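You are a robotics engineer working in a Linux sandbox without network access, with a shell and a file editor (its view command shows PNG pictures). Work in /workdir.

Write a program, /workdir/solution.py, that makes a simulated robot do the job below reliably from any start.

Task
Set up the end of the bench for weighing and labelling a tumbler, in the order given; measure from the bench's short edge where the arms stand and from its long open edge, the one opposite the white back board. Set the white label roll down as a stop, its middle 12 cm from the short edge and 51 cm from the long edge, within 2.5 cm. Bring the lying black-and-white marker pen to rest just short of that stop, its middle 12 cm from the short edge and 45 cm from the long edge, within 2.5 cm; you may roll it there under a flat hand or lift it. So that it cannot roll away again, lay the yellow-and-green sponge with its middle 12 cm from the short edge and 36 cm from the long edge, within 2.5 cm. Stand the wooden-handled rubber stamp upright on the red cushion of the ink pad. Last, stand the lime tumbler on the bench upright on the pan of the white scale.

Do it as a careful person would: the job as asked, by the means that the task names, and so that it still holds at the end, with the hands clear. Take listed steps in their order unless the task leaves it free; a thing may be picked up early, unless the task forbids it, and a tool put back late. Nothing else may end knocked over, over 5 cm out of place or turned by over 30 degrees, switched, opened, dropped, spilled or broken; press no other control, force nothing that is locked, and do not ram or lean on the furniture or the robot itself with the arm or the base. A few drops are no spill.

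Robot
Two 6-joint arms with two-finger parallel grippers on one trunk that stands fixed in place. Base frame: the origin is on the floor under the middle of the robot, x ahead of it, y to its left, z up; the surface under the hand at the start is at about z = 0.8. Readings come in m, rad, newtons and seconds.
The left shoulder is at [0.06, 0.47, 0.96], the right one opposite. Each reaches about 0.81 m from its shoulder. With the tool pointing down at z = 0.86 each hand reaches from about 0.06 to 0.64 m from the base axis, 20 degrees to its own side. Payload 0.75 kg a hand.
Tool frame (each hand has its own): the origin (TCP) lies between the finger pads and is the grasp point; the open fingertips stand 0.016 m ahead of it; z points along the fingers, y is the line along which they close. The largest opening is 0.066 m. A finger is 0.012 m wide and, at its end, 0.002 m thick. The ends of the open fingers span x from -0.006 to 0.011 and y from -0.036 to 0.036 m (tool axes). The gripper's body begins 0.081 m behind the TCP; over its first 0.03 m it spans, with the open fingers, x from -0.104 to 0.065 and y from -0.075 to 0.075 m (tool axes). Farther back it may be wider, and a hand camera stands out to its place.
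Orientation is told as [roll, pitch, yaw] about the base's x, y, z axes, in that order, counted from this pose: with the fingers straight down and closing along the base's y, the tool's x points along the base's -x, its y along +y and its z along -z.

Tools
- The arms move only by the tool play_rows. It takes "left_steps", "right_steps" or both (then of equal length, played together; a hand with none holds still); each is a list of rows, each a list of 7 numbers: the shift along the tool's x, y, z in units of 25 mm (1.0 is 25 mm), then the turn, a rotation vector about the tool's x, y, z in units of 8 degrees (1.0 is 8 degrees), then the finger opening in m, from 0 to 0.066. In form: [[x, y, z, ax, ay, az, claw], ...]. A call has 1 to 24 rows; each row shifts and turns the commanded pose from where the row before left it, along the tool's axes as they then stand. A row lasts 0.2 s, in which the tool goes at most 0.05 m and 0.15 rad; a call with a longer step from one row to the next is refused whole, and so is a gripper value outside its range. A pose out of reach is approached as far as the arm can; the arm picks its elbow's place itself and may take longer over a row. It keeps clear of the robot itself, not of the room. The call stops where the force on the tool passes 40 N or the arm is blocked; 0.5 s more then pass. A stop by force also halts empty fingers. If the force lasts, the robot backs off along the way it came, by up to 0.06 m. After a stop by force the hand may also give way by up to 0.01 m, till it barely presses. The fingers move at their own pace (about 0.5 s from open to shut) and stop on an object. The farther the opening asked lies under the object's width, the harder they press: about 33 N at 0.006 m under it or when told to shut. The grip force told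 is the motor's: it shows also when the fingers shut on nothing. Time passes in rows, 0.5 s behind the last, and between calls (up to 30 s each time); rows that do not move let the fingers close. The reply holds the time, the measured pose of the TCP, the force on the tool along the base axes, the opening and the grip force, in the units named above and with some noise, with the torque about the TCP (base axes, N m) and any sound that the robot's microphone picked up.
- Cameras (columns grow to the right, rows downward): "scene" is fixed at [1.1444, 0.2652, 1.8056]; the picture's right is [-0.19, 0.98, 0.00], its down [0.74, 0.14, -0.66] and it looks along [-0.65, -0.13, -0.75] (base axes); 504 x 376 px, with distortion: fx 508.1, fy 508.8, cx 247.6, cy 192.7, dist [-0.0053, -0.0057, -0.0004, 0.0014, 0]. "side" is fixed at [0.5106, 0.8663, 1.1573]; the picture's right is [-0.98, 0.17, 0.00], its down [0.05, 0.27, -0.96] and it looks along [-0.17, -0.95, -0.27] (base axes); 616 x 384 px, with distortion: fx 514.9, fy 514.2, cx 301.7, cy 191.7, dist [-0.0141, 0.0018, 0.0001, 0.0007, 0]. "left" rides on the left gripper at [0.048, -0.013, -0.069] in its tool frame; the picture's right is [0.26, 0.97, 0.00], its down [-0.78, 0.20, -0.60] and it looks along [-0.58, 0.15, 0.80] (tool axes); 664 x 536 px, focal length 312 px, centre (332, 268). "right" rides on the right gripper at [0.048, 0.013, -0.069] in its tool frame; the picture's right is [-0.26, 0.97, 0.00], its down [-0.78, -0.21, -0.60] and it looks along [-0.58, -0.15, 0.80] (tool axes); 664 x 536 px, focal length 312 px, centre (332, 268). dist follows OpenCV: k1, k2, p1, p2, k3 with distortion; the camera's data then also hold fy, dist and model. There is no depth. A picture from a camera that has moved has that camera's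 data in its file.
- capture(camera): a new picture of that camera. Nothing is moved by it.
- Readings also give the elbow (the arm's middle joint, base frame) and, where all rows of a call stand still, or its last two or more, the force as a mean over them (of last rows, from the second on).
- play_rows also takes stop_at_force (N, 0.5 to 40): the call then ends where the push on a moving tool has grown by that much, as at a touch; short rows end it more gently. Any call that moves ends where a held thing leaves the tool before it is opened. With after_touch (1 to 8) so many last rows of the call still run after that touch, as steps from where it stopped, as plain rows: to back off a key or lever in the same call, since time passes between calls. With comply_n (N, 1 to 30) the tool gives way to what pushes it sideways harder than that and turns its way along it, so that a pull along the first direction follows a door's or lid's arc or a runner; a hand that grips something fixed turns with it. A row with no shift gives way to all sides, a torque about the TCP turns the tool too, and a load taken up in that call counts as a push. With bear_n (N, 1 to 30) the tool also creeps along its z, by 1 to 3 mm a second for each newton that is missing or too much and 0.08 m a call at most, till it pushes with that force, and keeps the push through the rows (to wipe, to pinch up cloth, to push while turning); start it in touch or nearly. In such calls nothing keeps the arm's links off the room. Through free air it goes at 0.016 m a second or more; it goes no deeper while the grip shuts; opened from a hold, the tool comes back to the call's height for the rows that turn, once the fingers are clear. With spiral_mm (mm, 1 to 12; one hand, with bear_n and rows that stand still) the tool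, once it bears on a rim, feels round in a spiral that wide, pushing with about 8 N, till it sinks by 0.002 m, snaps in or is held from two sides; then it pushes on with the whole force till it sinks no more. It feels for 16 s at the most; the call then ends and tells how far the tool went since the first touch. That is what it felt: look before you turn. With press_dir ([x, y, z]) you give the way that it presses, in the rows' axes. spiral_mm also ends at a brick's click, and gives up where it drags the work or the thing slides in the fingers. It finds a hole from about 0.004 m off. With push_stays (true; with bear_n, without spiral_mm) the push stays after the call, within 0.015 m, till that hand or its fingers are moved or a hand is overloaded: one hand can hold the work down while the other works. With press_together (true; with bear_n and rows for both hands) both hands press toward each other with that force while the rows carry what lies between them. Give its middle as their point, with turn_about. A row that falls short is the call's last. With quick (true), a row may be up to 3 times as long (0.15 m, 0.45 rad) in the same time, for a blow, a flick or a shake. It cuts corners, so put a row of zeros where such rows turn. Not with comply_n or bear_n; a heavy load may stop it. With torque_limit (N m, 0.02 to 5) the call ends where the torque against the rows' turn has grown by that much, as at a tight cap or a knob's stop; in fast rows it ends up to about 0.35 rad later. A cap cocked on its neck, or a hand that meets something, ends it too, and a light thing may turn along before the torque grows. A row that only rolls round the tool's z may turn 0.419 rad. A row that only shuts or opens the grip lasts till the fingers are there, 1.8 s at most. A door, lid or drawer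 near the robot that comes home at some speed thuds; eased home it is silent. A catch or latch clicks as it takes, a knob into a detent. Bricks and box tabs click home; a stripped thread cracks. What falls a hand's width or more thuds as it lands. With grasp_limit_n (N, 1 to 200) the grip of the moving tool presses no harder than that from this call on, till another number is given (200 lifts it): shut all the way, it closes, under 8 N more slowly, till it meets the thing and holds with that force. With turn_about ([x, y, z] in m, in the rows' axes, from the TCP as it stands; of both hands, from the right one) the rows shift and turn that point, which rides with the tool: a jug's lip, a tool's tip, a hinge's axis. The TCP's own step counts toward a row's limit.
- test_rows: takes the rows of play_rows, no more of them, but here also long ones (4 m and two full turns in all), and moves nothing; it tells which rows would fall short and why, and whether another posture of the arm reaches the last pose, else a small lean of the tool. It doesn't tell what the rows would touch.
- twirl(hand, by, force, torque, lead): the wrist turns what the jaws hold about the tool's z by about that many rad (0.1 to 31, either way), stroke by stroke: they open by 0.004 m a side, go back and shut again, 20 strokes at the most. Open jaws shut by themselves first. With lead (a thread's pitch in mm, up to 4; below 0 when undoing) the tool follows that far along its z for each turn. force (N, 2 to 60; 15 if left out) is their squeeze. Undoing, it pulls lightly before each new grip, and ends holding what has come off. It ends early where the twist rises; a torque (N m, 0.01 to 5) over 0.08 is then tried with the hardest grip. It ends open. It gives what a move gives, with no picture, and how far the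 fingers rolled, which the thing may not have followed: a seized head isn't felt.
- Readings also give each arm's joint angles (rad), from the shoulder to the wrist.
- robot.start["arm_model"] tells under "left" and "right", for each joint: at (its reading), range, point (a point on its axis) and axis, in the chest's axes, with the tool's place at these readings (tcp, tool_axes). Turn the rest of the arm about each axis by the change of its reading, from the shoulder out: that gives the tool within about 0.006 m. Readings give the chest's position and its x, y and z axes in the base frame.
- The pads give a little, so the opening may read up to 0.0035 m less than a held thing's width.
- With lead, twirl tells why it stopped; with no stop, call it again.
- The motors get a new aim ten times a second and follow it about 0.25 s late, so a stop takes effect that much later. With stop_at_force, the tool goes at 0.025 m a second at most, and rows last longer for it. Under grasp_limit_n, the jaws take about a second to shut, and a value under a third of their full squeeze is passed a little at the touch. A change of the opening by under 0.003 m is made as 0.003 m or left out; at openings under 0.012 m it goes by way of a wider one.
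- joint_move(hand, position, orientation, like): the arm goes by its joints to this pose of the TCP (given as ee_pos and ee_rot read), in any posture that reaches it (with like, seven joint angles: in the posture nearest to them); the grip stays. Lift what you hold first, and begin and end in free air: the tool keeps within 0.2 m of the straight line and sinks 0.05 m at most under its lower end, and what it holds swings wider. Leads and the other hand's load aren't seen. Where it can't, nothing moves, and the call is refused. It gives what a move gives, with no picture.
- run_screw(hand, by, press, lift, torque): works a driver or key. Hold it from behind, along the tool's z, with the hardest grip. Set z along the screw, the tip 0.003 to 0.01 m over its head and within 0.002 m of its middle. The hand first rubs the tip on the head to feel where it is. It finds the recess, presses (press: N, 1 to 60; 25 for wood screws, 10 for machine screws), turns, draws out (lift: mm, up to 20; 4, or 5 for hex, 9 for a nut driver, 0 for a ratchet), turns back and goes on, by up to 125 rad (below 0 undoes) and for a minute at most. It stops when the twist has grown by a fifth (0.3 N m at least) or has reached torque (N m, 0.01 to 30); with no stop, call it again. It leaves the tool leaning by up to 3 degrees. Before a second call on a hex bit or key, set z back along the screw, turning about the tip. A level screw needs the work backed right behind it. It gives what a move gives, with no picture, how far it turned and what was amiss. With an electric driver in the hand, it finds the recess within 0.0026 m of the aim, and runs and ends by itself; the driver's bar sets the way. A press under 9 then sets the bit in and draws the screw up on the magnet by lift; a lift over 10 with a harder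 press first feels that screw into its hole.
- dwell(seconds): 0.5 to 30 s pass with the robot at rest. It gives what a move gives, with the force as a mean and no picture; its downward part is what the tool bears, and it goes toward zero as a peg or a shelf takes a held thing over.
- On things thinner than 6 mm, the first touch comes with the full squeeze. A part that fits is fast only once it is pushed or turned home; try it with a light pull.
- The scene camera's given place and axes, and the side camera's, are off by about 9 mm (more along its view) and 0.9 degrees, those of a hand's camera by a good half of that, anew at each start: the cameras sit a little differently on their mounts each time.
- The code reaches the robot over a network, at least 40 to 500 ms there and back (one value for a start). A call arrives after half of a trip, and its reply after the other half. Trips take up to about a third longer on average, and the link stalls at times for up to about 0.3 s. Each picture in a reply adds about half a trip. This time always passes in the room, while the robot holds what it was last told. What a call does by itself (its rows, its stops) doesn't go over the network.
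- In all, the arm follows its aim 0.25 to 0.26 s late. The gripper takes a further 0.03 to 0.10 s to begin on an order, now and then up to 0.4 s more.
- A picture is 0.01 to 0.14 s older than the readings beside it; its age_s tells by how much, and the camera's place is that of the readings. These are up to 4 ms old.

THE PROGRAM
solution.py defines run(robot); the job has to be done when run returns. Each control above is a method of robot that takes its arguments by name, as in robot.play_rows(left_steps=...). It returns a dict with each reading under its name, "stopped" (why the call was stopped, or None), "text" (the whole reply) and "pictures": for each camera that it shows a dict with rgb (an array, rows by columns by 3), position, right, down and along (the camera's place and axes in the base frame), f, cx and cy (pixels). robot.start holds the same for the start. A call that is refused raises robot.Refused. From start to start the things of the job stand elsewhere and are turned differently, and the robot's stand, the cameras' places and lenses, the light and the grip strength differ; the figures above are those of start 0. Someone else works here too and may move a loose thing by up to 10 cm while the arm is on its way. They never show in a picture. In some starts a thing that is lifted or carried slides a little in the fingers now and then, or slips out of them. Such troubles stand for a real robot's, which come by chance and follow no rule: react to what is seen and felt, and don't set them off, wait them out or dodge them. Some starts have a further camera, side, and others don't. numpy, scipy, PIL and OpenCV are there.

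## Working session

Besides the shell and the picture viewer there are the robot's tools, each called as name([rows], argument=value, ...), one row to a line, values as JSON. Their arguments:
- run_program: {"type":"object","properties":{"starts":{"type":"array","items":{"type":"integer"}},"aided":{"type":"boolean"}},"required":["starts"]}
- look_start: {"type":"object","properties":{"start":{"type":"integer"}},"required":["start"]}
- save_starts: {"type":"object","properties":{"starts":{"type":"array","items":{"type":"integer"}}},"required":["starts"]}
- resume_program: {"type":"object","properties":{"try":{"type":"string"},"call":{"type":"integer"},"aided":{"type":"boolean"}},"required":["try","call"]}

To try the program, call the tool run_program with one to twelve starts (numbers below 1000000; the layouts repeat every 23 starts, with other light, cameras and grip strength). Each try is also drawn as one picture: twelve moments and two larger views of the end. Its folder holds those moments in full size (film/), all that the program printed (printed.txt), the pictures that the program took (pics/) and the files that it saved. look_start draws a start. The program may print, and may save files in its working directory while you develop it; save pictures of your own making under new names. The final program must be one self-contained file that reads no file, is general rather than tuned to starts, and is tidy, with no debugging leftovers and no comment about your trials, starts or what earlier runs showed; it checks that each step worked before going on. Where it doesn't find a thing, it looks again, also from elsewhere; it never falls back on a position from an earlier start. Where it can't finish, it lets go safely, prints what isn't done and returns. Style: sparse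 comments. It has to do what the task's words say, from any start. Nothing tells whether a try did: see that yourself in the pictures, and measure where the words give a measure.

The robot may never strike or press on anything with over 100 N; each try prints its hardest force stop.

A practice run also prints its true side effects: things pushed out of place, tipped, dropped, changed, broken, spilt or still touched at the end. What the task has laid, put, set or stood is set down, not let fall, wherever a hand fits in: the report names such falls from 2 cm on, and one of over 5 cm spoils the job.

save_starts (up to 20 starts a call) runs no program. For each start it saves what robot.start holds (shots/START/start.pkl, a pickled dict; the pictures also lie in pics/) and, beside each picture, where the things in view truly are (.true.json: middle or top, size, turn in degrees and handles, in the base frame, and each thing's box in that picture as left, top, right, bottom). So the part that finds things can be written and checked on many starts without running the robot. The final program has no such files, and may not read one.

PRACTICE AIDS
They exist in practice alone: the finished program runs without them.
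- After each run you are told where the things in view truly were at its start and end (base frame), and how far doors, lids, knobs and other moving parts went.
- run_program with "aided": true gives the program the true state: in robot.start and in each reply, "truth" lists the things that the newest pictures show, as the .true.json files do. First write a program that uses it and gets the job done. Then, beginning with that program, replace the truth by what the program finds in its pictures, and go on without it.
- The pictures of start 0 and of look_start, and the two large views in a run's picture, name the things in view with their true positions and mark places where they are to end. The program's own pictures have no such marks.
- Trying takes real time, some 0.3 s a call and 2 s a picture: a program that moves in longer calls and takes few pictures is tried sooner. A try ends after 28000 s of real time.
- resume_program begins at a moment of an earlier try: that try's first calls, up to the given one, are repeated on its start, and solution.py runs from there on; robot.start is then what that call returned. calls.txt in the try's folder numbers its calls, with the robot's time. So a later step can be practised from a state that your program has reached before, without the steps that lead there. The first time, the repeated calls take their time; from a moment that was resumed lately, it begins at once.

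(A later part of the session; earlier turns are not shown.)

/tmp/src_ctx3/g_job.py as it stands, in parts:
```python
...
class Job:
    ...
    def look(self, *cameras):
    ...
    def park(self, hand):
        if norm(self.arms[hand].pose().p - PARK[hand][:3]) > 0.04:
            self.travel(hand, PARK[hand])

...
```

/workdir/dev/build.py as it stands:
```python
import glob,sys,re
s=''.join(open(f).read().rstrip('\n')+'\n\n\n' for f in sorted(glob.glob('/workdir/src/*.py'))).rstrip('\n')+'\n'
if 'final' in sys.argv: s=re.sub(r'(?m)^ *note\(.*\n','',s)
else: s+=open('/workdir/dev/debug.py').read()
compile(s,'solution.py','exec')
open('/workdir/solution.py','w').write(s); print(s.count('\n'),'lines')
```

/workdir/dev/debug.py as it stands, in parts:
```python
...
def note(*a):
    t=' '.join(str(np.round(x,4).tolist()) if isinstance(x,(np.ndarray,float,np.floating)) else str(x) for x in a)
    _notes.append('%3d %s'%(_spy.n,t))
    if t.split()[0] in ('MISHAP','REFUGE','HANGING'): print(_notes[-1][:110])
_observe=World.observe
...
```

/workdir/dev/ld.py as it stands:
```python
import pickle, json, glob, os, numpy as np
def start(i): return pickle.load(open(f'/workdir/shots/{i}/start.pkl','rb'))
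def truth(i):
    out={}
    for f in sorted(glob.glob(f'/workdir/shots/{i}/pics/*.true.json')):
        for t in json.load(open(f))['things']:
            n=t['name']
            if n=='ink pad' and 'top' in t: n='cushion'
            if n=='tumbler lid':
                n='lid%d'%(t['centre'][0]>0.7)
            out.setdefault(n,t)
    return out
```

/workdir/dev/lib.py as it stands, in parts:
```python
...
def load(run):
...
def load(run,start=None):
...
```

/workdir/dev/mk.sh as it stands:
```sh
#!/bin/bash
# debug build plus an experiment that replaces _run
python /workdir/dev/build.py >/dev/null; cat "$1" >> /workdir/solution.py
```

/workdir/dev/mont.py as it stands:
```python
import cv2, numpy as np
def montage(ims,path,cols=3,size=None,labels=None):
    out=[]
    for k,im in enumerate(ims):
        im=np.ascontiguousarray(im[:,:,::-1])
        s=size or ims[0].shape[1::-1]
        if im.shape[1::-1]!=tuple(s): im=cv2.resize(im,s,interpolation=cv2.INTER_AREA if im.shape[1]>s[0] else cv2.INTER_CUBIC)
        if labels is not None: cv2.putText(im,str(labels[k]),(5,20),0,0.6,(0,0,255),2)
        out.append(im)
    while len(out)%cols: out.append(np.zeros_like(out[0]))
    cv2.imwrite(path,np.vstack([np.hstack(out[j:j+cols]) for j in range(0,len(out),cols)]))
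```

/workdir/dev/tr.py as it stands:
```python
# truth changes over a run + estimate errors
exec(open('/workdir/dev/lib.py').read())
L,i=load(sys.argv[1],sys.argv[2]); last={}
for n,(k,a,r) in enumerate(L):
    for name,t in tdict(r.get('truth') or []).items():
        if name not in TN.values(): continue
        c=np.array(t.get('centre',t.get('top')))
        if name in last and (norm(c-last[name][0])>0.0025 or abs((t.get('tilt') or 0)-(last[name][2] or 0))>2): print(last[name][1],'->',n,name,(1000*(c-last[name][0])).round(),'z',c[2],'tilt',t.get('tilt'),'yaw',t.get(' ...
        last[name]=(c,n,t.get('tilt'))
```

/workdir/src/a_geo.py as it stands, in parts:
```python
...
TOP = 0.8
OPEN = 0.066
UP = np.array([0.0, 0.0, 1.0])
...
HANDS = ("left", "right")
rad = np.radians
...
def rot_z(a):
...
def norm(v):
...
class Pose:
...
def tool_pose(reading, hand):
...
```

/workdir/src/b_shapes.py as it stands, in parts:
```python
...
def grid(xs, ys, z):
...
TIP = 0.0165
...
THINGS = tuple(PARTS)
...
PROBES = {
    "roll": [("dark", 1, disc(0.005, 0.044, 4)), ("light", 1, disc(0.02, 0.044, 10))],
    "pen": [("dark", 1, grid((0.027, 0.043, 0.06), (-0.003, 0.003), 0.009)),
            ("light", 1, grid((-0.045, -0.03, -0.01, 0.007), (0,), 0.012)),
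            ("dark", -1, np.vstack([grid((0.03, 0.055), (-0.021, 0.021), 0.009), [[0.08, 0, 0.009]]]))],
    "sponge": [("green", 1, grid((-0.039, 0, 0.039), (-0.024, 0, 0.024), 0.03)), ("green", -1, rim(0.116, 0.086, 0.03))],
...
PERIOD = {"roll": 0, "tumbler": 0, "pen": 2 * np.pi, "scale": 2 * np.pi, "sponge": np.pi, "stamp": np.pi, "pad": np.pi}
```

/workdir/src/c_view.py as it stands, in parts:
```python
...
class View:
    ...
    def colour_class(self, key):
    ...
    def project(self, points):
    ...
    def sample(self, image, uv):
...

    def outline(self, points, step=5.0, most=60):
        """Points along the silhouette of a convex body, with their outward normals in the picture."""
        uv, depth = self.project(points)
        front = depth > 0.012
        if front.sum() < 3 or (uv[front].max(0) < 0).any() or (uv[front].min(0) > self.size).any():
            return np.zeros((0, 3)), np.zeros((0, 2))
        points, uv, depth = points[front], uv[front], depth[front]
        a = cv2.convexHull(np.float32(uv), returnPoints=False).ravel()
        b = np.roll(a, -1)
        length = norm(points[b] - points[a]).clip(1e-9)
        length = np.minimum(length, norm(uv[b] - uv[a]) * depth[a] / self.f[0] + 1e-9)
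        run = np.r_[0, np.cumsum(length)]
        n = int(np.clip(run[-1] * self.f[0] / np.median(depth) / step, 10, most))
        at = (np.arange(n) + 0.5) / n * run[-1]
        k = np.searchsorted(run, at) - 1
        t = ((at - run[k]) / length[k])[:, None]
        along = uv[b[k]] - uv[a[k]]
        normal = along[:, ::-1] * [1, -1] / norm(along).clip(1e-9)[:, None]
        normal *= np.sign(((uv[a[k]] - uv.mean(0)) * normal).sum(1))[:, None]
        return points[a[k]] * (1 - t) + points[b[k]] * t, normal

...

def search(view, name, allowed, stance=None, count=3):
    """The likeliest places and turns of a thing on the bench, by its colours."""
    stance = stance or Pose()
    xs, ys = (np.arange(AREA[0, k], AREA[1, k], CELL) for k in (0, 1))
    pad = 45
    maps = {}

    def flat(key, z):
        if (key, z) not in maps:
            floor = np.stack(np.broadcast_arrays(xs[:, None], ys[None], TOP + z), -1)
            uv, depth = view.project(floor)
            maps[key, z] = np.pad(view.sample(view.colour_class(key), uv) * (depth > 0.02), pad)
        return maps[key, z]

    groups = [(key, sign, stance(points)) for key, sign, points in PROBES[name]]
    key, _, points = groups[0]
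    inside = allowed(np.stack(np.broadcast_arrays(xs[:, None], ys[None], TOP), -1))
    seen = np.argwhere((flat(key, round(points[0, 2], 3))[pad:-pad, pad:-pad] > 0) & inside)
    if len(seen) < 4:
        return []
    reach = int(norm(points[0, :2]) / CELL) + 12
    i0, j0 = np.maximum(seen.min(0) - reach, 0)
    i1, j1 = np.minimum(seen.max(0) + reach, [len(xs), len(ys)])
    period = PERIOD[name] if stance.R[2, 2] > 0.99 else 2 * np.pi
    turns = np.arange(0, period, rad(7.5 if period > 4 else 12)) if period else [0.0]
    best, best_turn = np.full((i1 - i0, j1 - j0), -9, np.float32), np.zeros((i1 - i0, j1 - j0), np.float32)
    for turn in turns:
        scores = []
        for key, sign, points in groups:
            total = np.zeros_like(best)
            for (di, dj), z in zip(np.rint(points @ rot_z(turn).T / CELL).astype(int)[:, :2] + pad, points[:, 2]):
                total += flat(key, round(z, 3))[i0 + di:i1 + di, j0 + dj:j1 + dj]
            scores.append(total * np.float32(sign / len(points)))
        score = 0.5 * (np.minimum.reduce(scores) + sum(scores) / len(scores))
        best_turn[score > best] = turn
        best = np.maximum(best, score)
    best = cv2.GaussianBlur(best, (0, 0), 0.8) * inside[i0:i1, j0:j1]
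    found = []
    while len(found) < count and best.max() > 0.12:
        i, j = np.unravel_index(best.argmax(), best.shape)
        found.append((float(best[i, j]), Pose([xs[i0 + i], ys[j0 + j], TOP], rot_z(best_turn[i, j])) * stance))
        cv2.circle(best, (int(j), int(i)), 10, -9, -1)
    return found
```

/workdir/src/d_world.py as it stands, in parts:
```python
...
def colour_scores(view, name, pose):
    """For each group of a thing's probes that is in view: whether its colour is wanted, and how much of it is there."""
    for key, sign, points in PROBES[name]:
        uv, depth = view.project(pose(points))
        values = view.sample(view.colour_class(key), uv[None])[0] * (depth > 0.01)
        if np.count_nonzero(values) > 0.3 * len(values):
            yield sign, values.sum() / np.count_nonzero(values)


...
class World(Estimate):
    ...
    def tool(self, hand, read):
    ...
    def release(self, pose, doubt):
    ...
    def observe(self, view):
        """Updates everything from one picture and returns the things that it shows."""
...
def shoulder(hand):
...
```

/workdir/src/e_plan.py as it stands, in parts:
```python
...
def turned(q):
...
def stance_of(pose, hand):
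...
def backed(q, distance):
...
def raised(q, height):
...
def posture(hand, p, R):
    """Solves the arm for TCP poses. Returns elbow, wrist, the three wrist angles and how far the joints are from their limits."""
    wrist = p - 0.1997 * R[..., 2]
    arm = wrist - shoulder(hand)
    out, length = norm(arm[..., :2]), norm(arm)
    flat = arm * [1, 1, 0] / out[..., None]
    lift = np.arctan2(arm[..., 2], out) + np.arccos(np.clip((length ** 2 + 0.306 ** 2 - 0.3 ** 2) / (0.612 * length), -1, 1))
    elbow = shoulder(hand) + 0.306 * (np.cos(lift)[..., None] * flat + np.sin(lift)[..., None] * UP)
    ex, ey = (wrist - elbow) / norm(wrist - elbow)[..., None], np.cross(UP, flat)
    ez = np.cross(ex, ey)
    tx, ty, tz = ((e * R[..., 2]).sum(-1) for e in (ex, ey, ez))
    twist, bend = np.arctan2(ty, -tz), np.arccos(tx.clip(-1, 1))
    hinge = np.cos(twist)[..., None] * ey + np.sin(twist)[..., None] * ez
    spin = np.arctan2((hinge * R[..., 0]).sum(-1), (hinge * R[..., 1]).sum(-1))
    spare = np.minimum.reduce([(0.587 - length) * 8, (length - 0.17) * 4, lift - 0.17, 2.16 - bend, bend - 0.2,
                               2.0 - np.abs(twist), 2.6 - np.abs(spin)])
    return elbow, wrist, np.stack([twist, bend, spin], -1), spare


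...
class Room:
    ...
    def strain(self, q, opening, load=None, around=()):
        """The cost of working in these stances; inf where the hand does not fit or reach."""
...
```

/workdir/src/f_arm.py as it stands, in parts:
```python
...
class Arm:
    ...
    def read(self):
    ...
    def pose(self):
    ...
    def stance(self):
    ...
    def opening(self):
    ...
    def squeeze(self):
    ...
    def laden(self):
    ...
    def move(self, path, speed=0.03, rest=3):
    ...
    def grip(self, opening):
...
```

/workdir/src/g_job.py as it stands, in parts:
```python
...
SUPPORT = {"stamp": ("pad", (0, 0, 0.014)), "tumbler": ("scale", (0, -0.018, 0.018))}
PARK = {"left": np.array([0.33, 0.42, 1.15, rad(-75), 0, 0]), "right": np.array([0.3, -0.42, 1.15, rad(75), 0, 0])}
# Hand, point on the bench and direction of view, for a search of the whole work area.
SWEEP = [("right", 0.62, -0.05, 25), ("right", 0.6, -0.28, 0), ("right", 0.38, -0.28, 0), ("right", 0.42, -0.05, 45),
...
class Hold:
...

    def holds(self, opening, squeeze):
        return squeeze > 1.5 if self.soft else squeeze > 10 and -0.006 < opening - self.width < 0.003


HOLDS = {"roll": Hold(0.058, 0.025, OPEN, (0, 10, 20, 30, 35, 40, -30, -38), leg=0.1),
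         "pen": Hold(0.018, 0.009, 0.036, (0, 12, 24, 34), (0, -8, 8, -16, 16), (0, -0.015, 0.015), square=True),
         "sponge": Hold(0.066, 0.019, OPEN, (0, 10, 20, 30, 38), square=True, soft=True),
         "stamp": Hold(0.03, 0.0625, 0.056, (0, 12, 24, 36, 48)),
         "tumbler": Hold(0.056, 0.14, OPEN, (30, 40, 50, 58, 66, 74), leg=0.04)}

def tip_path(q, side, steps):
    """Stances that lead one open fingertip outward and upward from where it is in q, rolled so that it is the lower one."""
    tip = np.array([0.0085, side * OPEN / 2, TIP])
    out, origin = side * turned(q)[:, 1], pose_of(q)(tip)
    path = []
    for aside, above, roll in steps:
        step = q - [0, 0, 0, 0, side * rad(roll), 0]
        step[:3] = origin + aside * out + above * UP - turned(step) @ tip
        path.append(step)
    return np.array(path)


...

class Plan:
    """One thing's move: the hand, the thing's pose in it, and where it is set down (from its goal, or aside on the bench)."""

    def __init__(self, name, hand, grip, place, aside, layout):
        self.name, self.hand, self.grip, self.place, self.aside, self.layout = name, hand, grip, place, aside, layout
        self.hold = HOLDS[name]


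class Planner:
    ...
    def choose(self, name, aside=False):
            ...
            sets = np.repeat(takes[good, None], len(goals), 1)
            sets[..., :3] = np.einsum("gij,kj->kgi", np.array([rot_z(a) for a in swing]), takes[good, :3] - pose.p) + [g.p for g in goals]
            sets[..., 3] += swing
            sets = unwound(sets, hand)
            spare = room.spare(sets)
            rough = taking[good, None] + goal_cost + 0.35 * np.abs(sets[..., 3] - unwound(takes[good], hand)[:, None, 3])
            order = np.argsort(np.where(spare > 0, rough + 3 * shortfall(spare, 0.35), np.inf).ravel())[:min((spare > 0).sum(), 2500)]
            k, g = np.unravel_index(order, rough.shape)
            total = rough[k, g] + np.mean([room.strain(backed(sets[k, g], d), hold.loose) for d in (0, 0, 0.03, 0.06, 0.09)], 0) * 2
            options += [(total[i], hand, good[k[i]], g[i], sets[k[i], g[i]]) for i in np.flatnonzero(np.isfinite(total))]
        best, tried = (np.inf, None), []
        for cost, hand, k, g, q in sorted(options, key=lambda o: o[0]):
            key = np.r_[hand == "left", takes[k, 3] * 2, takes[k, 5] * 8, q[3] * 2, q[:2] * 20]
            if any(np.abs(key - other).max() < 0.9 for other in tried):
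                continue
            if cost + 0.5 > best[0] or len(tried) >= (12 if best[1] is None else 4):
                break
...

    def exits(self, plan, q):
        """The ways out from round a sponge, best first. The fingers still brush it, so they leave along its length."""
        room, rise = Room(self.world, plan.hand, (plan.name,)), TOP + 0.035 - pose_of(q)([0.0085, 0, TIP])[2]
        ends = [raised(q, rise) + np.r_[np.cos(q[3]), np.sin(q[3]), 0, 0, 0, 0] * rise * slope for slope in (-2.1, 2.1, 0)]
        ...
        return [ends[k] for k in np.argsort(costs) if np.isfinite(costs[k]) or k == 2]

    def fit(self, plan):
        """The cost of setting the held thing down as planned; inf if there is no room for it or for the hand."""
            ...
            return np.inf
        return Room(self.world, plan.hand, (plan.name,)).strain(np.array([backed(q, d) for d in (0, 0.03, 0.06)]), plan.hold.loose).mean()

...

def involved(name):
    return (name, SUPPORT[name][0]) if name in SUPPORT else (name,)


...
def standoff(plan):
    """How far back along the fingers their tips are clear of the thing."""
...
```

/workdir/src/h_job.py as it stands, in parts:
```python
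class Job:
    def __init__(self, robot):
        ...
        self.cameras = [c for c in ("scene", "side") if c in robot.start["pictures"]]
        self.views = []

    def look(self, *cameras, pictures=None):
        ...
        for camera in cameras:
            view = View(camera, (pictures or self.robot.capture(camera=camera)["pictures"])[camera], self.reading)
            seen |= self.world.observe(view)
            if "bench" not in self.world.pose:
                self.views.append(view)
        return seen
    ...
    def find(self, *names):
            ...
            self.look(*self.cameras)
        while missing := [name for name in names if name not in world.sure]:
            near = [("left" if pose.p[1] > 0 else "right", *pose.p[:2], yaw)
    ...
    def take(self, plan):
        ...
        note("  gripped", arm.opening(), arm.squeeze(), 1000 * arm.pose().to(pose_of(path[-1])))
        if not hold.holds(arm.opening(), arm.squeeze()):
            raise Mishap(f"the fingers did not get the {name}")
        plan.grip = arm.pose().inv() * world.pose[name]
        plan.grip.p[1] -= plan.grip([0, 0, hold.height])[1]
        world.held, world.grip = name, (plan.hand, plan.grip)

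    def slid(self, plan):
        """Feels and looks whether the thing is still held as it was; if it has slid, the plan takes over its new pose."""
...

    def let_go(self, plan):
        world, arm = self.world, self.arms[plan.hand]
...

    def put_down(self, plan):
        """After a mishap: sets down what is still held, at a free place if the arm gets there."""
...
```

```bash
cd /workdir; export OMP_NUM_THREADS=1 OPENBLAS_NUM_THREADS=1; python - <<'EOF'
p='src/g_job.py'; s=open(p).read()
old=s[s.index("def tip_path(q, side, steps):"):s.index("class Plan:")]
new='''def tip_path(q, side, *steps):
    """Stances that lead one open fingertip outward and upward from where it is in q, rolled so that it is the lower one."""
    tip = np.array([0.0085, side * OPEN / 2, TIP])
    out, origin = side * turned(q)[..., 1], q[..., :3] + turned(q) @ tip
    path = []
    for aside, above, roll in steps:
        step = q - [0, 0, 0, 0, side * rad(roll), 0]
        step[..., :3] = origin + aside * out + above * UP - turned(step) @ tip
        path.append(step)
    return path


def hooking(q, side):
    """Brings the open fingers round a thing as wide as they are: one goes down beside it and nudges it along, and the
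    hand then rolls the other one down."""
    return np.array(tip_path(q, side, (0.005, 0.032, 12), (0.005, 0.015, 12), (-0.003, 0.015, 12), (-0.005, 0.014, 0), (-0.006, 0, 0)))


def rocking(q, roll=16):
    """Lifts the open fingers off a sponge and rolls them either way, which sheds it from a tip that it has caught on."""
    return [raised(q, 0.035), *tip_path(q, 1, (0, 0.035, roll)), *tip_path(q, -1, (0, 0.035, roll))]


'''
s=s.replace(old,new)
s=s.replace('''    def holds(self, opening, squeeze):''','''    def leaving(self, q):
        return np.array([q, q, *(rocking(q) if self.soft else (backed(q, d) for d in (0.03, 0.06, 0.09)))])

    def holds(self, opening, squeeze):''')
s=s.replace("total = rough[k, g] + np.mean([room.strain(backed(sets[k, g], d), hold.loose) for d in (0, 0, 0.03, 0.06, 0.09)], 0) * 2",
 "total = rough[k, g] + np.mean([room.strain(q, hold.loose) for q in hold.leaving(sets[k, g])], 0) * 2")
old=s[s.index("    def exits(self, plan, q):"):s.index("    def fit(self, plan):")]
s=s.replace(old,'')
s=s.replace("strain(np.array([backed(q, d) for d in (0, 0.03, 0.06)]), plan.hold.loose).mean()","strain(plan.hold.leaving(q), plan.hold.loose).mean()")
open(p,'w').write(s)

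p='src/c_view.py'; s=open(p).read()
s=s.replace('''    def outline(self''','''    def share(self, key, points):
        return (self.sample(self.colour_class(key), self.project(points)[0][None]) > 0).mean()

    def outline(self''')
s=s.replace("def search(view, name, allowed, stance=None, count=3):","def search(view, name, allowed, count=3):")
s=s.replace("    stance = stance or Pose()\n","").replace("    groups = [(key, sign, stance(points)) for key, sign, points in PROBES[name]]\n    key, _, points = groups[0]\n","    key, _, points = PROBES[name][0]\n")
s=s.replace("period = PERIOD[name] if stance.R[2, 2] > 0.99 else 2 * np.pi","period = PERIOD[name]").replace("for key, sign, points in groups:","for key, sign, points in PROBES[name]:")
s=s.replace("rot_z(best_turn[i, j])) * stance))","rot_z(best_turn[i, j]))))")
open(p,'w').write(s)

p='src/e_plan.py'; s=open(p).read()
s=s.replace("(0.587 - length) * 8","(0.582 - length) * 9"); open(p,'w').write(s)

p='src/h_job.py'; s=open(p).read()
s=s.replace("        self.views = []\n","        self.views, self.view = [], None\n")
s=s.replace('''            view = View(camera, (pictures or self.robot.capture(camera=camera)["pictures"])[camera], self.reading)
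            seen |= self.world.observe(view)
            if "bench" not in self.world.pose:
                self.views.append(view)''','''            self.view = View(camera, (pictures or self.robot.capture(camera=camera)["pictures"])[camera], self.reading)
            seen |= self.world.observe(self.view)
            if "bench" not in self.world.pose:
                self.views.append(self.view)''')
s=s.replace('''        if not hold.holds(arm.opening(), arm.squeeze()):
            raise''','''        if not hold.holds(arm.opening(), arm.squeeze()):
            if hold.soft:
                self.right_sponge(arm)
            raise''')
s=s.replace('''    def slid(self, plan):''','''    def right_sponge(self, arm):
        """If the sponge has rolled onto its side between the fingers, tips it back with its green side up."""
        arm.grip(0.022)
        if arm.laden():
            note("RIGHTING")
            self.look(arm.hand)
            q = arm.stance()
            ridge = Pose([*q[:2], TOP + OPEN], rot_z(q[3]))
            half = grid(np.arange(-0.04, 0.04, 0.002), np.arange(0.006, 0.018, 0.002), 0)
            green = max((-1, 1), key=lambda side: self.view.share("green", ridge(side * half)))
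            across = np.r_[0.025 * green * ridge.R[:, 1], 0, 0, 0]
            arm.move(q + across, 0.006)
            arm.grip(OPEN)
            arm.move(raised(q, 0.045) + across, 0.01, rest=0)
            arm.move(raised(q, 0.045) - across, 0.006)

    def slid(self, plan):''')
old=s[s.index("    def let_go(self, plan):"):s.index("    def put_down(self, plan):")]
new='''    def sponge_hangs(self, arm, q):
        for height in (0.053, 0.08):
            arm.move(raised(q, height), 0.015)
            between = grid((-0.01, 0, 0.01), np.linspace(-0.024, 0.024, 7), TIP)
            if "sponge" not in self.look(arm.hand) and self.view.share("green", self.view.tool(between)) > 0.15:
                return True
        return False

    def shed_sponge(self, arm):
        q = arm.stance()
        for attempt in range(8):
            with suppress(Mishap):
                if attempt % 2:
                    arm.move(rocking(q, 26)[:0:-1], 0.015)
                else:
                    if attempt:
                        arm.move(q, 0.006)
                        arm.grip(HOLDS["sponge"].shut)
                        arm.grip(OPEN)
                    arm.move(rocking(q), 0.012)
            if not self.sponge_hangs(arm, q):
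                return
            note("  HANGING")

    def let_go(self, plan):
        world, arm = self.world, self.arms[plan.hand]
        if world.held:
            world.release(arm.pose() * plan.grip, 0.005 if arm.laden() else 0.02)
        arm.grip(plan.hold.loose)
        if plan.hold.soft:
            self.shed_sponge(arm)
        else:
            arm.move(backed(arm.stance(), standoff(plan)), 0.01, rest=0)
            arm.claw = OPEN
            arm.move(backed(arm.stance(), 0.04), 0.015)
            self.look(plan.hand)

'''
s=s.replace(old,new); open(p,'w').write(s)
EOF
sed -i "s/('MISHAP','REFUGE','HANGING')/('MISHAP','REFUGE','HANGING','RIGHTING')/" dev/debug.py
cat > dev/gen1.py <<'EOF'
import pickle,sys
run,s,n0,hand=sys.argv[1],sys.argv[2],int(sys.argv[3]),sys.argv[4]
L=pickle.load(open(f'/workdir/runs/{run}_start{s}/log.pkl','rb'))
est=[r['est'] for k,a,r in L[:n0] if 'est' in r][-1]; P=list(est.values())[0][0]
r=L[n0][2]
open('/workdir/dev/x1.py','w').write(f'''
def sponge(job):
    for t in job.reading.get('truth',[]):
        if t['name']=='sponge': return t
def _run(robot):
    job=Job(robot); W=job.world; arm=job.arms['{hand}']
    W.pose['{hand}']=Pose({P[hand][0].tolist()},{P[hand][1].tolist()})
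    q=stance_of(W.tool('{hand}',tool_pose({ {k:r[k] for k in (hand+'_ee_pos',hand+'_ee_rot')} },'{hand}')),'{hand}')
    def say(tag):
        t=sponge(job); print(tag,'tips',(1000*arm.pose()([[0.0035,s*arm.opening()/2,TIP] for s in (-1,1)])).round().astype(int).tolist(),arm.opening(),arm.squeeze(),t and (t['centre'],t['top_z']))
    robot.capture(camera='{hand}'); job.reading=robot.dwell(seconds=0.5); say('start')
    for k in range(3):
        arm.move(q,0.006); say('down'); robot.capture(camera='{hand}'); arm.grip(0.045); say('shut'); arm.grip(OPEN)
        arm.move(rocking(q),0.012); arm.move(raised(q,0.053),0.015); say('out'); robot.capture(camera='{hand}')
        if sponge(job)['top_z']<0.836: break
''')
EOF
python dev/gen1.py 019 35 386 left; dev/mk.sh dev/x1.py
```

```text
(no output)
```

resume_program(try="019_start35", call=389, aided=true)

```text
start 35: the program ran to its end; ended at 774 s after 9 calls; force stops 0; side effects: none; picture: runs/020_start35/film.png
truly, at the start (base frame, m): label roll middle [0.452, -0.3, 0.822], turned -169.0 degrees; marker pen middle [0.413, 0.084, 0.809], turned 0.0 degrees; sponge middle [0.5, 0.274, 0.816]; rubber stamp middle [0.525, -0.101, 0.839], turned 176.0 degrees; ink pad top [0.564, -0.308, 0.814], turned -63.0 degrees; lime travel tumbler middle [0.517, 0.025, 0.897], turned 5.0 degrees; kitchen scale pan top [0.659, -0.048, 0.818], turned 180.0 degrees; tumbler lid middle [0.517, 0.025, 0.985], turned 5.0 degrees; kitchen scale tare button middle [0.604, 0.056, 0.819], slid to -0.0 (shut 0.0, open 0.002); ink pad middle [0.596, -0.291, 0.808], turned -63.0 degrees
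truly, at the end (base frame, m): label roll middle [0.452, -0.3, 0.822], turned -169.0 degrees; marker pen middle [0.413, 0.084, 0.809], turned 0.0 degrees; sponge middle [0.523, 0.229, 0.816]; rubber stamp middle [0.525, -0.101, 0.839], turned 176.0 degrees; ink pad top [0.564, -0.308, 0.814], turned -63.0 degrees; lime travel tumbler middle [0.517, 0.025, 0.897], turned 5.0 degrees; kitchen scale pan top [0.659, -0.048, 0.818], turned 180.0 degrees; kitchen scale tare button middle [0.604, 0.056, 0.819], slid to -0.0 (shut 0.0, open 0.002); tumbler lid middle [0.517, 0.025, 0.985], turned 5.0 degrees; kitchen scale middle [0.659, -0.03, 0.809], turned 180.0 degrees; top drawer unit drawer middle [0.57, 0.057, 0.503], slid to 0.0 (shut 0.0, open 0.455)
truly, parts that move: kitchen scale tare button slides from 0 (shut) to 2 (open) mm: -0 at the start, -0 to -0 on the way, -0 at the end; top drawer unit drawer slides from 0 (shut) to 455 (open) mm: 0 at the start, 0 to 0 on the way, 0 at the end
start tips [[506, 201, 858], [528, 263, 858]] 0.0658 0.6 ([0.52, 0.228, 0.859], 0.88)
down tips [[509, 202, 816], [531, 264, 816]] 0.0657 0.0 ([0.523, 0.229, 0.818], 0.836)
shut tips [[512, 212, 815], [528, 255, 815]] 0.0462 4.9 ([0.523, 0.229, 0.817], 0.834)
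out tips [[505, 201, 858], [527, 263, 858]] 0.066 0.0 ([0.523, 0.229, 0.816], 0.832)
calls 9 pictures 3 cpu 0
```

```bash
cd /workdir; export OMP_NUM_THREADS=1 OPENBLAS_NUM_THREADS=1; cat dev/t12.py | head -40; (python dev/t12.py 0 12 q > dev/o1.txt 2>&1 &) ; python dev/t12.py 12 23 q > dev/o2.txt 2>&1; sleep 15; cat dev/o1.txt dev/o2.txt | cut -c1-230
```

```text
exec(open('/workdir/dev/lib.py').read())
import time
quiet=len(sys.argv)>3
if quiet: note=lambda *a:None
def simulate(W):
    J=Planner(W); out=[]; ok=True
    for name in ORDER:
      for _ in range(4):
        t=time.time(); c0=J.choose(name)[0]; p=J.next_move(name)
        if p is None: out.append(name+' NONE'); W.pose[name]=J.target(name); ok=False; break
        n=p.name
        q=J.taking(p); s=J.setting(p); path,c=J.carry_route(p,raised(q,lift(W.pose[n])))
        room=Room(W,p.hand,(n,)); near,arm,low,spare,_=room.check(path,HOLDS[n].width,p.grip(SKIN[n]))
        out.append('%s %s c%.1f y%d>%d r%d p%d %s gap%d,%d h%d'%(n[:2],p.hand[0],c0,*np.degrees([q[3],s[3],q[4],q[5]]),'ASIDE'+str((1000*p.place.p[:2]).round()) if p.aside else 'o' if p.place.p.any() else '',1000*near.min(),1000*arm.min(),1000*low.max()))
        W.pose[n]=J.goal(p)
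        if not p.aside: break
      else: ok=False
    return ok,out
def world_of(i):
    W=World(); T=tpose(truth(i))
    for n in T: W.pose[n]=T[n]
    W.pose['bench']=Pose(bench_true(i)); W.far=max(p.p[0] for p in T.values())+0.07
    return W
if __name__=='__main__':
  for i in range(int(sys.argv[1]),int(sys.argv[2])):
    print(i,' | '.join(simulate(world_of(i))[1]))
12 ro r c1.9 y146>134 r0 p-30  gap12,29 h35 | pe l c3.4 y0>-13 r-7 p24  gap20,45 h28 | sp l c2.0 y0>-12 r0 p19  gap43,51 h29 | st r c1.8 y25>-33 r0 p24  gap16,35 h35 | tu r c2.9 y35>29 r0 p50 o gap15,71 h35
13 ro r c2.2 y134>130 r0 p-38  gap24,24 h28 | pe r c2.5 y0>0 r0 p24 o gap20,34 h28 | sp l c1.9 y0>-12 r0 p19  gap32,58 h29 | st r c4.2 y81>-22 r0 p36  gap16,26 h35 | tu r c3.7 y4>30 r0 p50 o gap15,79 h35
14 ro r c1.2 y131>130 r0 p-30  gap35,43 h28 | pe r c2.8 y0>0 r-7 p24 o gap21,26 h31 | sp l c2.0 y0>-12 r0 p19  gap32,65 h28 | st r c2.6 y51>-2 r0 p24  gap16,29 h35 | tu r c3.0 y17>29 r0 p50 o gap15,77 h35
15 ro r c0.1 y53>44 r0 p0  gap74,86 h28 | pe l c5.2 y0>0 r-15 p0  gap17,11 h38 | sp l c7.3 y0>11 r0 p29 o gap14,12 h39 | st r c3.0 y25>19 r0 p47  gap13,29 h35 | tu l c1.3 y-31>-30 r0 p29  gap14,40 h35
16 ro r c0.3 y14>29 r0 p0  gap26,35 h32 | pe l c3.5 y0>-13 r-7 p24  gap20,56 h28 | sp l c2.1 y0>-12 r0 p19  gap43,49 h28 | st r c1.8 y-9>-8 r0 p24  gap16,25 h35 | tu r c2.5 y11>30 r0 p50  gap15,55 h35
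17 ro r c1.2 y112>115 r0 p-29  gap46,53 h28 | pe r c1.6 y0>0 r-7 p0  gap16,41 h28 | sp l c6.7 y0>-36 r0 p38  gap26,61 h28 | st r c3.6 y-46>-20 r0 p48  gap16,33 h35 | tu r c2.5 y6>34 r0 p50  gap15,111 h35
18 st r cinf y31>29 r0 p0 ASIDE[  70. -620.] gap22,48 h29 | ro r c2.2 y100>105 r0 p-38  gap2,19 h28 | pe r c4.7 y0>-13 r7 p34  gap18,48 h29 | sp l c3.5 y0>-12 r0 p38  gap43,61 h28 | st r c3.3 y-60>41 r0 p24  gap16,29 h35 | tu r c2
19 ro r c0.1 y34>45 r0 p0  gap83,65 h28 | pe l c5.7 y0>-13 r-15 p34  gap20,60 h28 | sp l c3.6 y0>-12 r0 p38  gap43,61 h28 | st r c3.0 y0>5 r0 p24  gap16,21 h35 | tu r c2.1 y14>35 r0 p49  gap15,53 h35
20 ro r c0.4 y-13>-10 r0 p0  gap56,37 h28 | pe r c2.7 y0>0 r0 p24 o gap20,28 h31 | sp l c6.8 y0>-36 r0 p38  gap20,61 h28 | st r c3.9 y-108>37 r0 p24  gap16,35 h35 | tu r c2.8 y8>19 r0 p49  gap15,60 h35
21 ro r c1.2 y93>79 r0 p-29  gap20,27 h28 | pe r c4.6 y0>-14 r7 p34  gap18,47 h28 | sp l c4.1 y0>-12 r0 p38  gap26,61 h29 | st r c2.2 y-18>-30 r0 p24  gap16,26 h35 | tu r c2.8 y19>20 r0 p50 o gap15,75 h35
22 ro r c0.2 y53>55 r0 p0  gap28,32 h28 | pe r c1.9 y0>0 r0 p12 o gap21,38 h28 | sp l c2.6 y0>-12 r0 p29  gap32,39 h30 | st r c2.1 y-43>-26 r0 p24  gap16,34 h35 | tu r c2.2 y24>29 r0 p50  gap15,55 h35
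```

```bash
cd /workdir; export OMP_NUM_THREADS=1 OPENBLAS_NUM_THREADS=1; grep -v "    move" runs/013_start28/notes.txt | grep -B6 -A8 "MISHAP" | cut -c1-150; python dev/tr.py 13 28 | grep pen | head -8; echo; grep -v "    move" runs/018_start35/notes.txt | grep -B4 -A4 "MISHAP" | cut -c1-150 | head -12;  python dev/tr.py 18 35 | grep pen | head -4
```

```text
 38   look side ro1.3 pe0.9 sp1.4 st1.0 pa1.4 tu1.4 sc1.3
 38 PLACED roll [6.4648, 3.3522, 0.3176]
 38    option pen right [-0.0, -8.0, 12.0] -0.0 [0.0, 0.007, 0.0] 2.5978 0.136
 38 PLAN pen right  [-0.0, -8.0, 12.0]
 40   look right pe1.3 st1.0 tu1.4 sc1.3  [5, 0, 1] [0.4, -0.5, -0.2]
 42   look right st0.9 tu1.3 sc1.2  [5, 0, 1] [0.4, -0.5, -0.3]
 42 MISHAP the pen is not where it was
 43   look scene 
 44   look side sp1.4 st1.0 pa1.4 tu1.4 sc1.3
 45   look scene 
 46   look side sp1.4 st1.0 pa1.4 tu1.4 sc1.3
 46 FIND ['pen', 'pen'] ('right', np.float64(0.411010543962611), np.float64(-0.1035205750157627), 0)
 48   look right ro1.4 sp1.1 st1.1 tu1.4 sc1.3 PE1.3  [5, -1, 2] [0.2, -0.6, -0.4]
 49   look scene 
 50   look side ro1.3 pe0.9 sp1.4 st1.0 pa1.4 tu1.4 sc1.3
40 -> 41 marker pen [85. 52.  0.] z 0.809 tilt 0 yaw 2.0
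58 -> 59 marker pen [ 1.  0. 25.] z 0.834 tilt 1 yaw 3.0
60 -> 61 marker pen [-144. -150.    8.] z 0.842 tilt 1 yaw 1.0
63 -> 64 marker pen [  5.  -1. -20.] z 0.822 tilt 1 yaw 0.0
64 -> 65 marker pen [-1.  0. -3.] z 0.819 tilt 1 yaw 1.0
65 -> 66 marker pen [  1.   2. -10.] z 0.809 tilt 1 yaw 1.0

 36    option pen left [-0.0, -8.0, 24.0] -14.0 [0.0, 0.0, 0.0] 3.2898 0.2169
 36 PLAN pen left  [-0.0, -8.0, 24.0]
 39   look left pe0.9 tu1.4 sc1.1  [5, -4, 1] [3.3, -2.0, -4.0]
 41   look left tu1.2 sc1.2  [5, -4, 1] [3.2, -1.7, -4.2]
 41 MISHAP the pen is not where it was
 42   look scene ro1.4 sp1.4 pa1.4 tu1.4 sc1.3
 43   look side ro1.3 sp1.4 st1.0 pa1.4 tu1.4 sc1.3 PE1.2
 44   look scene ro1.4 pe0.6 sp1.4 pa1.4 tu1.3 sc1.3
 45   look side ro1.3 pe1.2 sp1.4 pa1.4 tu1.4 sc1.3
39 -> 40 marker pen [41. 31.  0.] z 0.809 tilt 0 yaw 3.0
53 -> 54 marker pen [ 2.  0. 27.] z 0.836 tilt 1 yaw 3.0
55 -> 56 marker pen [-106. -215.    1.] z 0.837 tilt 12 yaw -13.0
58 -> 59 marker pen [  3.  -2. -20.] z 0.818 tilt 12 yaw -14.0
```

```bash
cd /workdir; export OMP_NUM_THREADS=1 OPENBLAS_NUM_THREADS=1; cut -c1-260 dev/o1.txt; grep "look scene" runs/013_start28/notes.txt | tr '\n' '|'; echo; for d in runs/012_* runs/013_*; do [ -f $d/notes.txt ] && echo -n "$(basename $d) $(grep -c 'look scene $' $d/notes.txt)/$(grep -c 'look scene' $d/notes.txt) $(grep -c 'look side $' $d/notes.txt) | "; done; python dev/sh.py 13 28 11 49
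```

```text
0 ro r c1.4 y108>75 r0 p19  gap30,39 h28 | pe l c3.4 y0>0 r-7 p12 o gap14,47 h29 | sp l c2.1 y0>0 r0 p9  gap23,32 h34 | st r c2.2 y40>48 r0 p36  gap16,26 h35 | tu l c1.5 y-26>-20 r0 p40  gap15,36 h35
1 ro r c0.4 y42>54 r0 p0  gap24,40 h31 | pe r c2.9 y0>0 r0 p24 o gap18,35 h28 | sp l c6.6 y0>-36 r0 p38  gap20,61 h28 | st r c3.2 y64>35 r0 p36  gap16,32 h35 | tu r c2.9 y56>34 r0 p50  gap15,53 h35
2 ro r c1.0 y79>74 r0 p-30  gap42,46 h28 | pe r c1.7 y0>0 r-7 p0 o gap20,35 h28 | sp l c6.8 y0>-36 r0 p38  gap22,61 h28 | st r c1.5 y-36>-18 r0 p12  gap11,48 h35 | tu r c2.1 y4>19 r0 p50  gap15,60 h35
3 ro r c1.4 y118>104 r0 p-30  gap31,33 h28 | pe r c2.6 y0>0 r0 p24 o gap20,41 h28 | sp l c2.0 y0>-12 r0 p19  gap32,66 h28 | st r c2.9 y-19>-22 r0 p36  gap16,26 h35 | tu r c3.2 y14>24 r0 p49 o gap15,76 h35
4 ro r c1.2 y104>104 r0 p-29  gap33,35 h28 | pe r c3.1 y0>-6 r-7 p24  gap19,31 h28 | sp l c7.0 y0>-36 r0 p38  gap28,60 h28 | st r c2.3 y-46>27 r0 p23  gap16,27 h35 | tu r c2.0 y5>15 r0 p50  gap15,62 h35
5 ro r c0.2 y20>29 r0 p0  gap55,68 h28 | pe r c2.4 y0>0 r0 p24 o gap20,41 h28 | sp l c6.6 y0>-36 r0 p38  gap20,61 h29 | st r c2.2 y2>-60 r0 p24  gap16,28 h35 | tu r c1.9 y15>24 r0 p50  gap15,57 h35
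6 ro r c0.2 y75>75 r0 p0  gap49,31 h28 | pe l c3.4 y0>-13 r-7 p24  gap20,37 h30 | sp l c2.2 y0>-12 r0 p19  gap43,40 h28 | st r c6.1 y-103>48 r0 p36  gap16,25 h35 | tu r c2.8 y9>34 r0 p50  gap14,81 h35
7 ro r c0.3 y60>59 r0 p0  gap42,45 h28 | pe r c1.9 y0>0 r-7 p12  gap15,34 h28 | sp l c6.7 y0>-36 r0 p38  gap26,61 h28 | st r c2.6 y52>11 r0 p36  gap16,29 h35 | tu r c2.1 y0>20 r0 p50  gap15,113 h35
8 ro r c0.3 y63>75 r0 p0  gap59,37 h29 | pe l c3.4 y0>-7 r-7 p34  gap19,31 h31 | sp l c2.1 y0>-12 r0 p19  gap43,31 h28 | st r c2.3 y45>-43 r0 p12  gap11,44 h35 | tu r c2.7 y71>44 r0 p49  gap15,46 h35
9 ro r c3.5 y102>105 r0 p-29  gap4,8 h35 | pe r c2.1 y0>0 r0 p12 o gap21,28 h30 | sp l c2.2 y0>-12 r0 p19  gap32,45 h28 | st r c1.8 y23>-31 r0 p24  gap16,36 h35 | tu r c2.5 y21>39 r0 p50  gap15,51 h35
10 ro r c1.3 y118>104 r0 p-29  gap37,39 h28 | pe r c1.9 y0>0 r0 p12 o gap21,39 h30 | sp l c7.2 y0>-36 r0 p38  gap20,61 h33 | st r c1.4 y44>-1 r0 p12  gap15,25 h35 | tu r c2.0 y43>35 r0 p39  gap15,32 h35
11 ro r c0.1 y34>34 r0 p0  gap53,44 h28 | pe l c3.3 y0>-7 r-15 p24  gap17,38 h28 | sp l c2.0 y0>-12 r0 p19  gap43,44 h28 | st r c3.3 y8>13 r0 p36  gap16,22 h35 | tu r c2.8 y21>39 r0 p50 o gap15,101 h35
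  0   look scene SP1.4 ST1.2 TU1.4 SC1.2| 11   look scene | 27   look scene | 37   look scene | 43   look scene | 45   look scene | 49   look scene | 62   look scene | 72   look scene | 92   look scene st1.1 pa1.2 tu1.4 sc1.3|103   look scene sp1.4 st1.0 pa1.2 tu1.4 sc1.3|126   look scene |141   look scene |150   look scene |169   look scene |189   look scene |198   look scene |201   look scene |
012_start0 0/13 0 | 012_start1 0/13 0 | 012_start15 0/13 0 | 012_start16 0/13 0 | 012_start18 0/14 0 | 012_start9 0/16 0 | 013_start28 15/18 0 | 013_start29 0/13 0 | 013_start30 0/14 0 | 013_start31 0/13 0 | 013_start34 0/14 0 | 013_start35 0/26 0 | 013_start36 0/16 0 | 013_start37 0/13 0 | 
```

View /workdir/dev/a.png

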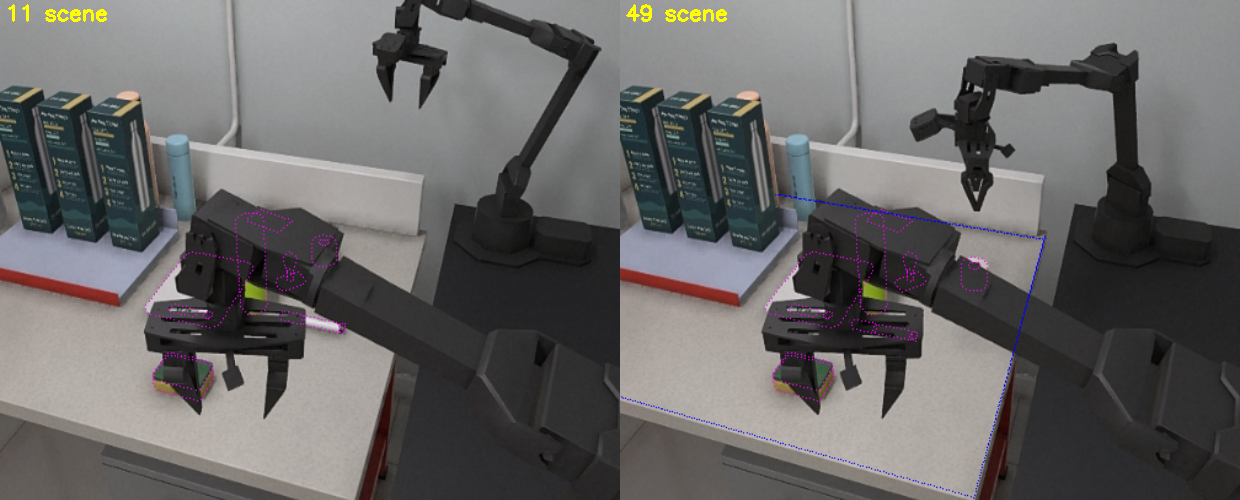

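```bash
cd /workdir; export OMP_NUM_THREADS=1 OPENBLAS_NUM_THREADS=1; cat > dev/t23.py <<'EOF'
exec(open('/workdir/dev/lib.py').read())
for i in range(40):
    S=start(i); P=S['pictures']
    print(i,np.round(P['scene']['position'],2),np.round(P['side']['position'],2) if 'side' in P else None,end=' | ' if i%2==0 else '\n')
EOF
python dev/t23.py
```

```text
0 [1.14 0.27 1.81] [0.51 0.87 1.16] | 1 [ 0.94 -0.64  1.46] [0.31 0.65 1.3 ]
2 [0.54 0.38 1.64] [0.93 0.52 1.11] | 3 [1.07 0.32 1.43] [0.36 0.77 1.22]
4 [0.8  0.25 1.69] [0.93 0.92 1.41] | 5 [0.98 0.06 1.65] [0.2  0.67 1.18]
6 [0.74 0.33 1.67] [0.97 0.56 1.16] | 7 [1.06 0.21 1.53] [1.03 0.94 1.26]
8 [0.94 0.59 1.81] [0.66 0.99 1.45] | 9 [0.65 0.42 1.61] [0.76 1.02 1.2 ]
10 [1.06 0.42 1.52] [1.55 1.2  1.32] | 11 [0.98 0.37 1.58] [0.18 0.8  1.24]
12 [1.05 0.7  1.73] [0.15 0.73 1.21] | 13 [0.84 0.6  1.45] [1.34 1.22 1.5 ]
14 [0.92 0.39 1.5 ] [0.24 0.78 1.12] | 15 [0.88 0.64 1.38] [0.67 1.23 1.18]
16 [ 0.98 -0.44  1.44] [0.26 0.78 1.17] | 17 [ 1.03 -0.03  1.71] [0.42 0.75 1.22]
18 [1.06 0.67 1.7 ] [0.28 0.71 1.11] | 19 [0.86 0.46 1.5 ] [0.38 0.75 1.22]
20 [0.81 0.4  1.52] [0.63 0.98 1.37] | 21 [ 0.9  -0.36  1.68] [0.49 0.72 1.23]
22 [0.74 0.28 1.64] [0.62 1.02 1.22] | 23 [ 1.   -0.14  1.38] [1.   0.53 1.22]
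24 [ 0.91 -0.35  1.67] [1.2  0.29 1.22] | 25 [ 1.04 -0.49  1.43] [0.93 0.49 1.22]
26 [0.83 0.43 1.58] [0.26 1.09 1.31] | 27 [0.96 0.7  1.73] [0.19 0.7  1.13]
28 [0.12 0.85 1.62] [0.51 0.71 1.19] | 29 [0.65 0.45 1.63] [-0.25 -0.52  1.24]
30 [1.09 0.26 1.45] [1.24 0.8  1.21] | 31 [ 1.01 -0.36  1.95] [0.98 0.95 1.18]
32 [0.86 0.73 1.71] [0.3  0.72 1.17] | 33 [0.97 0.12 1.53] [0.31 0.91 1.43]
34 [0.26 1.   1.68] [0.21 1.56 1.36] | 35 [0.26 0.58 1.55] [0.76 0.72 1.24]
36 [0.98 0.41 1.52] [0.14 0.78 1.25] | 37 [1.21 0.61 1.58] [0.28 0.78 1.16]
38 [ 0.99 -0.42  1.87] [0.66 0.86 1.15] | 39 [0.27 0.89 1.73] [0.52 0.79 1.14]
```

```bash
cd /workdir; export OMP_NUM_THREADS=1 OPENBLAS_NUM_THREADS=1; cat > dev/t23.py <<'EOF'
exec(open('/workdir/dev/lib.py').read())
import itertools
C=np.array([[x,y,z,np.arctan2(-0.05-y,0.48-x),0,0] for x in (0.26,0.33,0.42,0.5) for y in (0.42,0.5,0.58) for z in (1.0,1.08,1.15)])
elbow,wrist,ang,spare=posture('left',C[:,:3],turned(C))
links=np.concatenate([np.linspace(0*elbow+shoulder('left'),elbow,5),np.linspace(elbow,wrist,6),np.linspace(wrist,C[:,:3],5)])
area=grid(np.linspace(0.3,0.7,5),np.linspace(-0.4,0.2,7),TOP)
H={}
for i in range(40):
    P=start(i)['pictures']
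    for c in ('scene','side'):
        rays=np.linspace(P[c]['position'],area,30)
        H[i,c]=(norm(links[:,:,None,None]-rays).min((0,2))<0.075).mean(1)
S=np.array([H[i,'scene'] for i in range(40)]); D=np.array([H[i,'side'] for i in range(40)])
T=S+0.4*D
for k in np.argsort(T.mean(0))[:8].tolist()+[11]: print(C[k,:3],'spare %.2f scene %.2f max %.2f side %.2f'%(spare[k],S[:,k].mean(),S[:,k].max(),D[:,k].mean()))
for n in (2,3):
    best=min((T[:,list(c)].min(1).mean(),c) for c in itertools.combinations(np.flatnonzero(spare>0.2),n)); c=list(best[1]); pick=np.array(c)[T[:,c].argmin(1)]
    print(n,C[c,:3].tolist(),best[0],S[np.arange(40),pick].max(),D[np.arange(40),pick].mean())
EOF
python dev/t23.py
```

```text
[0.26 0.42 1.15] spare 0.27 scene 0.05 max 0.71 side 0.04
[0.26 0.5  1.15] spare 0.27 scene 0.04 max 0.86 side 0.08
[0.26 0.42 1.08] spare 0.50 scene 0.03 max 0.69 side 0.12
[0.26 0.42 1.  ] spare 0.58 scene 0.02 max 0.40 side 0.16
[0.26 0.5  1.  ] spare 0.57 scene 0.01 max 0.26 side 0.20
[0.33 0.42 1.15] spare 0.31 scene 0.07 max 0.94 side 0.05
[0.26 0.58 1.  ] spare 0.64 scene 0.01 max 0.17 side 0.23
[0.26 0.5  1.08] spare 0.49 scene 0.03 max 0.63 side 0.18
[0.33 0.42 1.15] spare 0.31 scene 0.07 max 0.94 side 0.05
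2 [[0.26, 0.58, 1.0], [0.42, 0.42, 1.15]] 0.014714285714285713 0.17142857142857143 0.020714285714285713
3 [[0.26, 0.42, 1.15], [0.26, 0.58, 1.0], [0.42, 0.42, 1.15]] 0.014142857142857143 0.17142857142857143 0.019285714285714285
```

```bash
cd /workdir; export OMP_NUM_THREADS=1 OPENBLAS_NUM_THREADS=1; python - <<'EOF'
p='src/g_job.py'; s=open(p).read()
old=s[s.index('PARK = {'):s.index('# Hand, point on the bench')]
s=s.replace(old,'''PARKS = {"left": np.array([[0.33, 0.42, 1.15, rad(-75), 0, 0], [0.26, 0.52, 1.0, rad(-70), 0, 0]]),
         "right": np.array([[0.3, -0.42, 1.15, rad(75), 0, 0]])}
''')
s=s.replace('''def involved(name):''','''def parking(hand, pictures):
    """The resting stance in which the arm hides least of the bench from the fixed cameras."""
    q, hidden = PARKS[hand], 0
    elbow, wrist = posture(hand, q[:, :3], turned(q))[:2]
    links = np.concatenate([np.linspace(elbow, wrist, 6), np.linspace(wrist, q[:, :3], 5)])
    for camera, weight in (("scene", 1), ("side", 0.4)):
        if camera in pictures:
            rays = np.linspace(pictures[camera]["position"], grid(np.linspace(0.3, 0.7, 5), np.linspace(-0.4, 0.2, 7), TOP), 30)
            hidden += weight * (norm(links[:, :, None, None] - rays).min((0, 2)) < 0.075).mean(1)
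    return q[np.argmin(hidden + 0.05 * np.arange(len(q)))]


def involved(name):''')
open(p,'w').write(s)
p='src/h_job.py'; s=open(p).read()
s=s.replace('''        self.views, self.view = [], None
''','''        self.parks = {hand: parking(hand, robot.start["pictures"]) for hand in HANDS}
        self.views, self.view = [], None
''').replace("PARK[hand]","self.parks[hand]")
s=s.replace("        while missing := [name for name in names if name not in world.sure]:","        while missing := [name for name in THINGS if name in names and name not in world.sure]:")
open(p,'w').write(s)
EOF
python - <<'EOF'
exec(open('/workdir/dev/lib.py').read())
print([i for i in range(40) if parking('left',start(i)['pictures'])[2]<1.1])
EOF
rm -f runs/018_*/log.pkl runs/019_*/log.pkl; python dev/build.py
```

```text
[1, 28, 33, 34, 35, 39]
1758 lines
```

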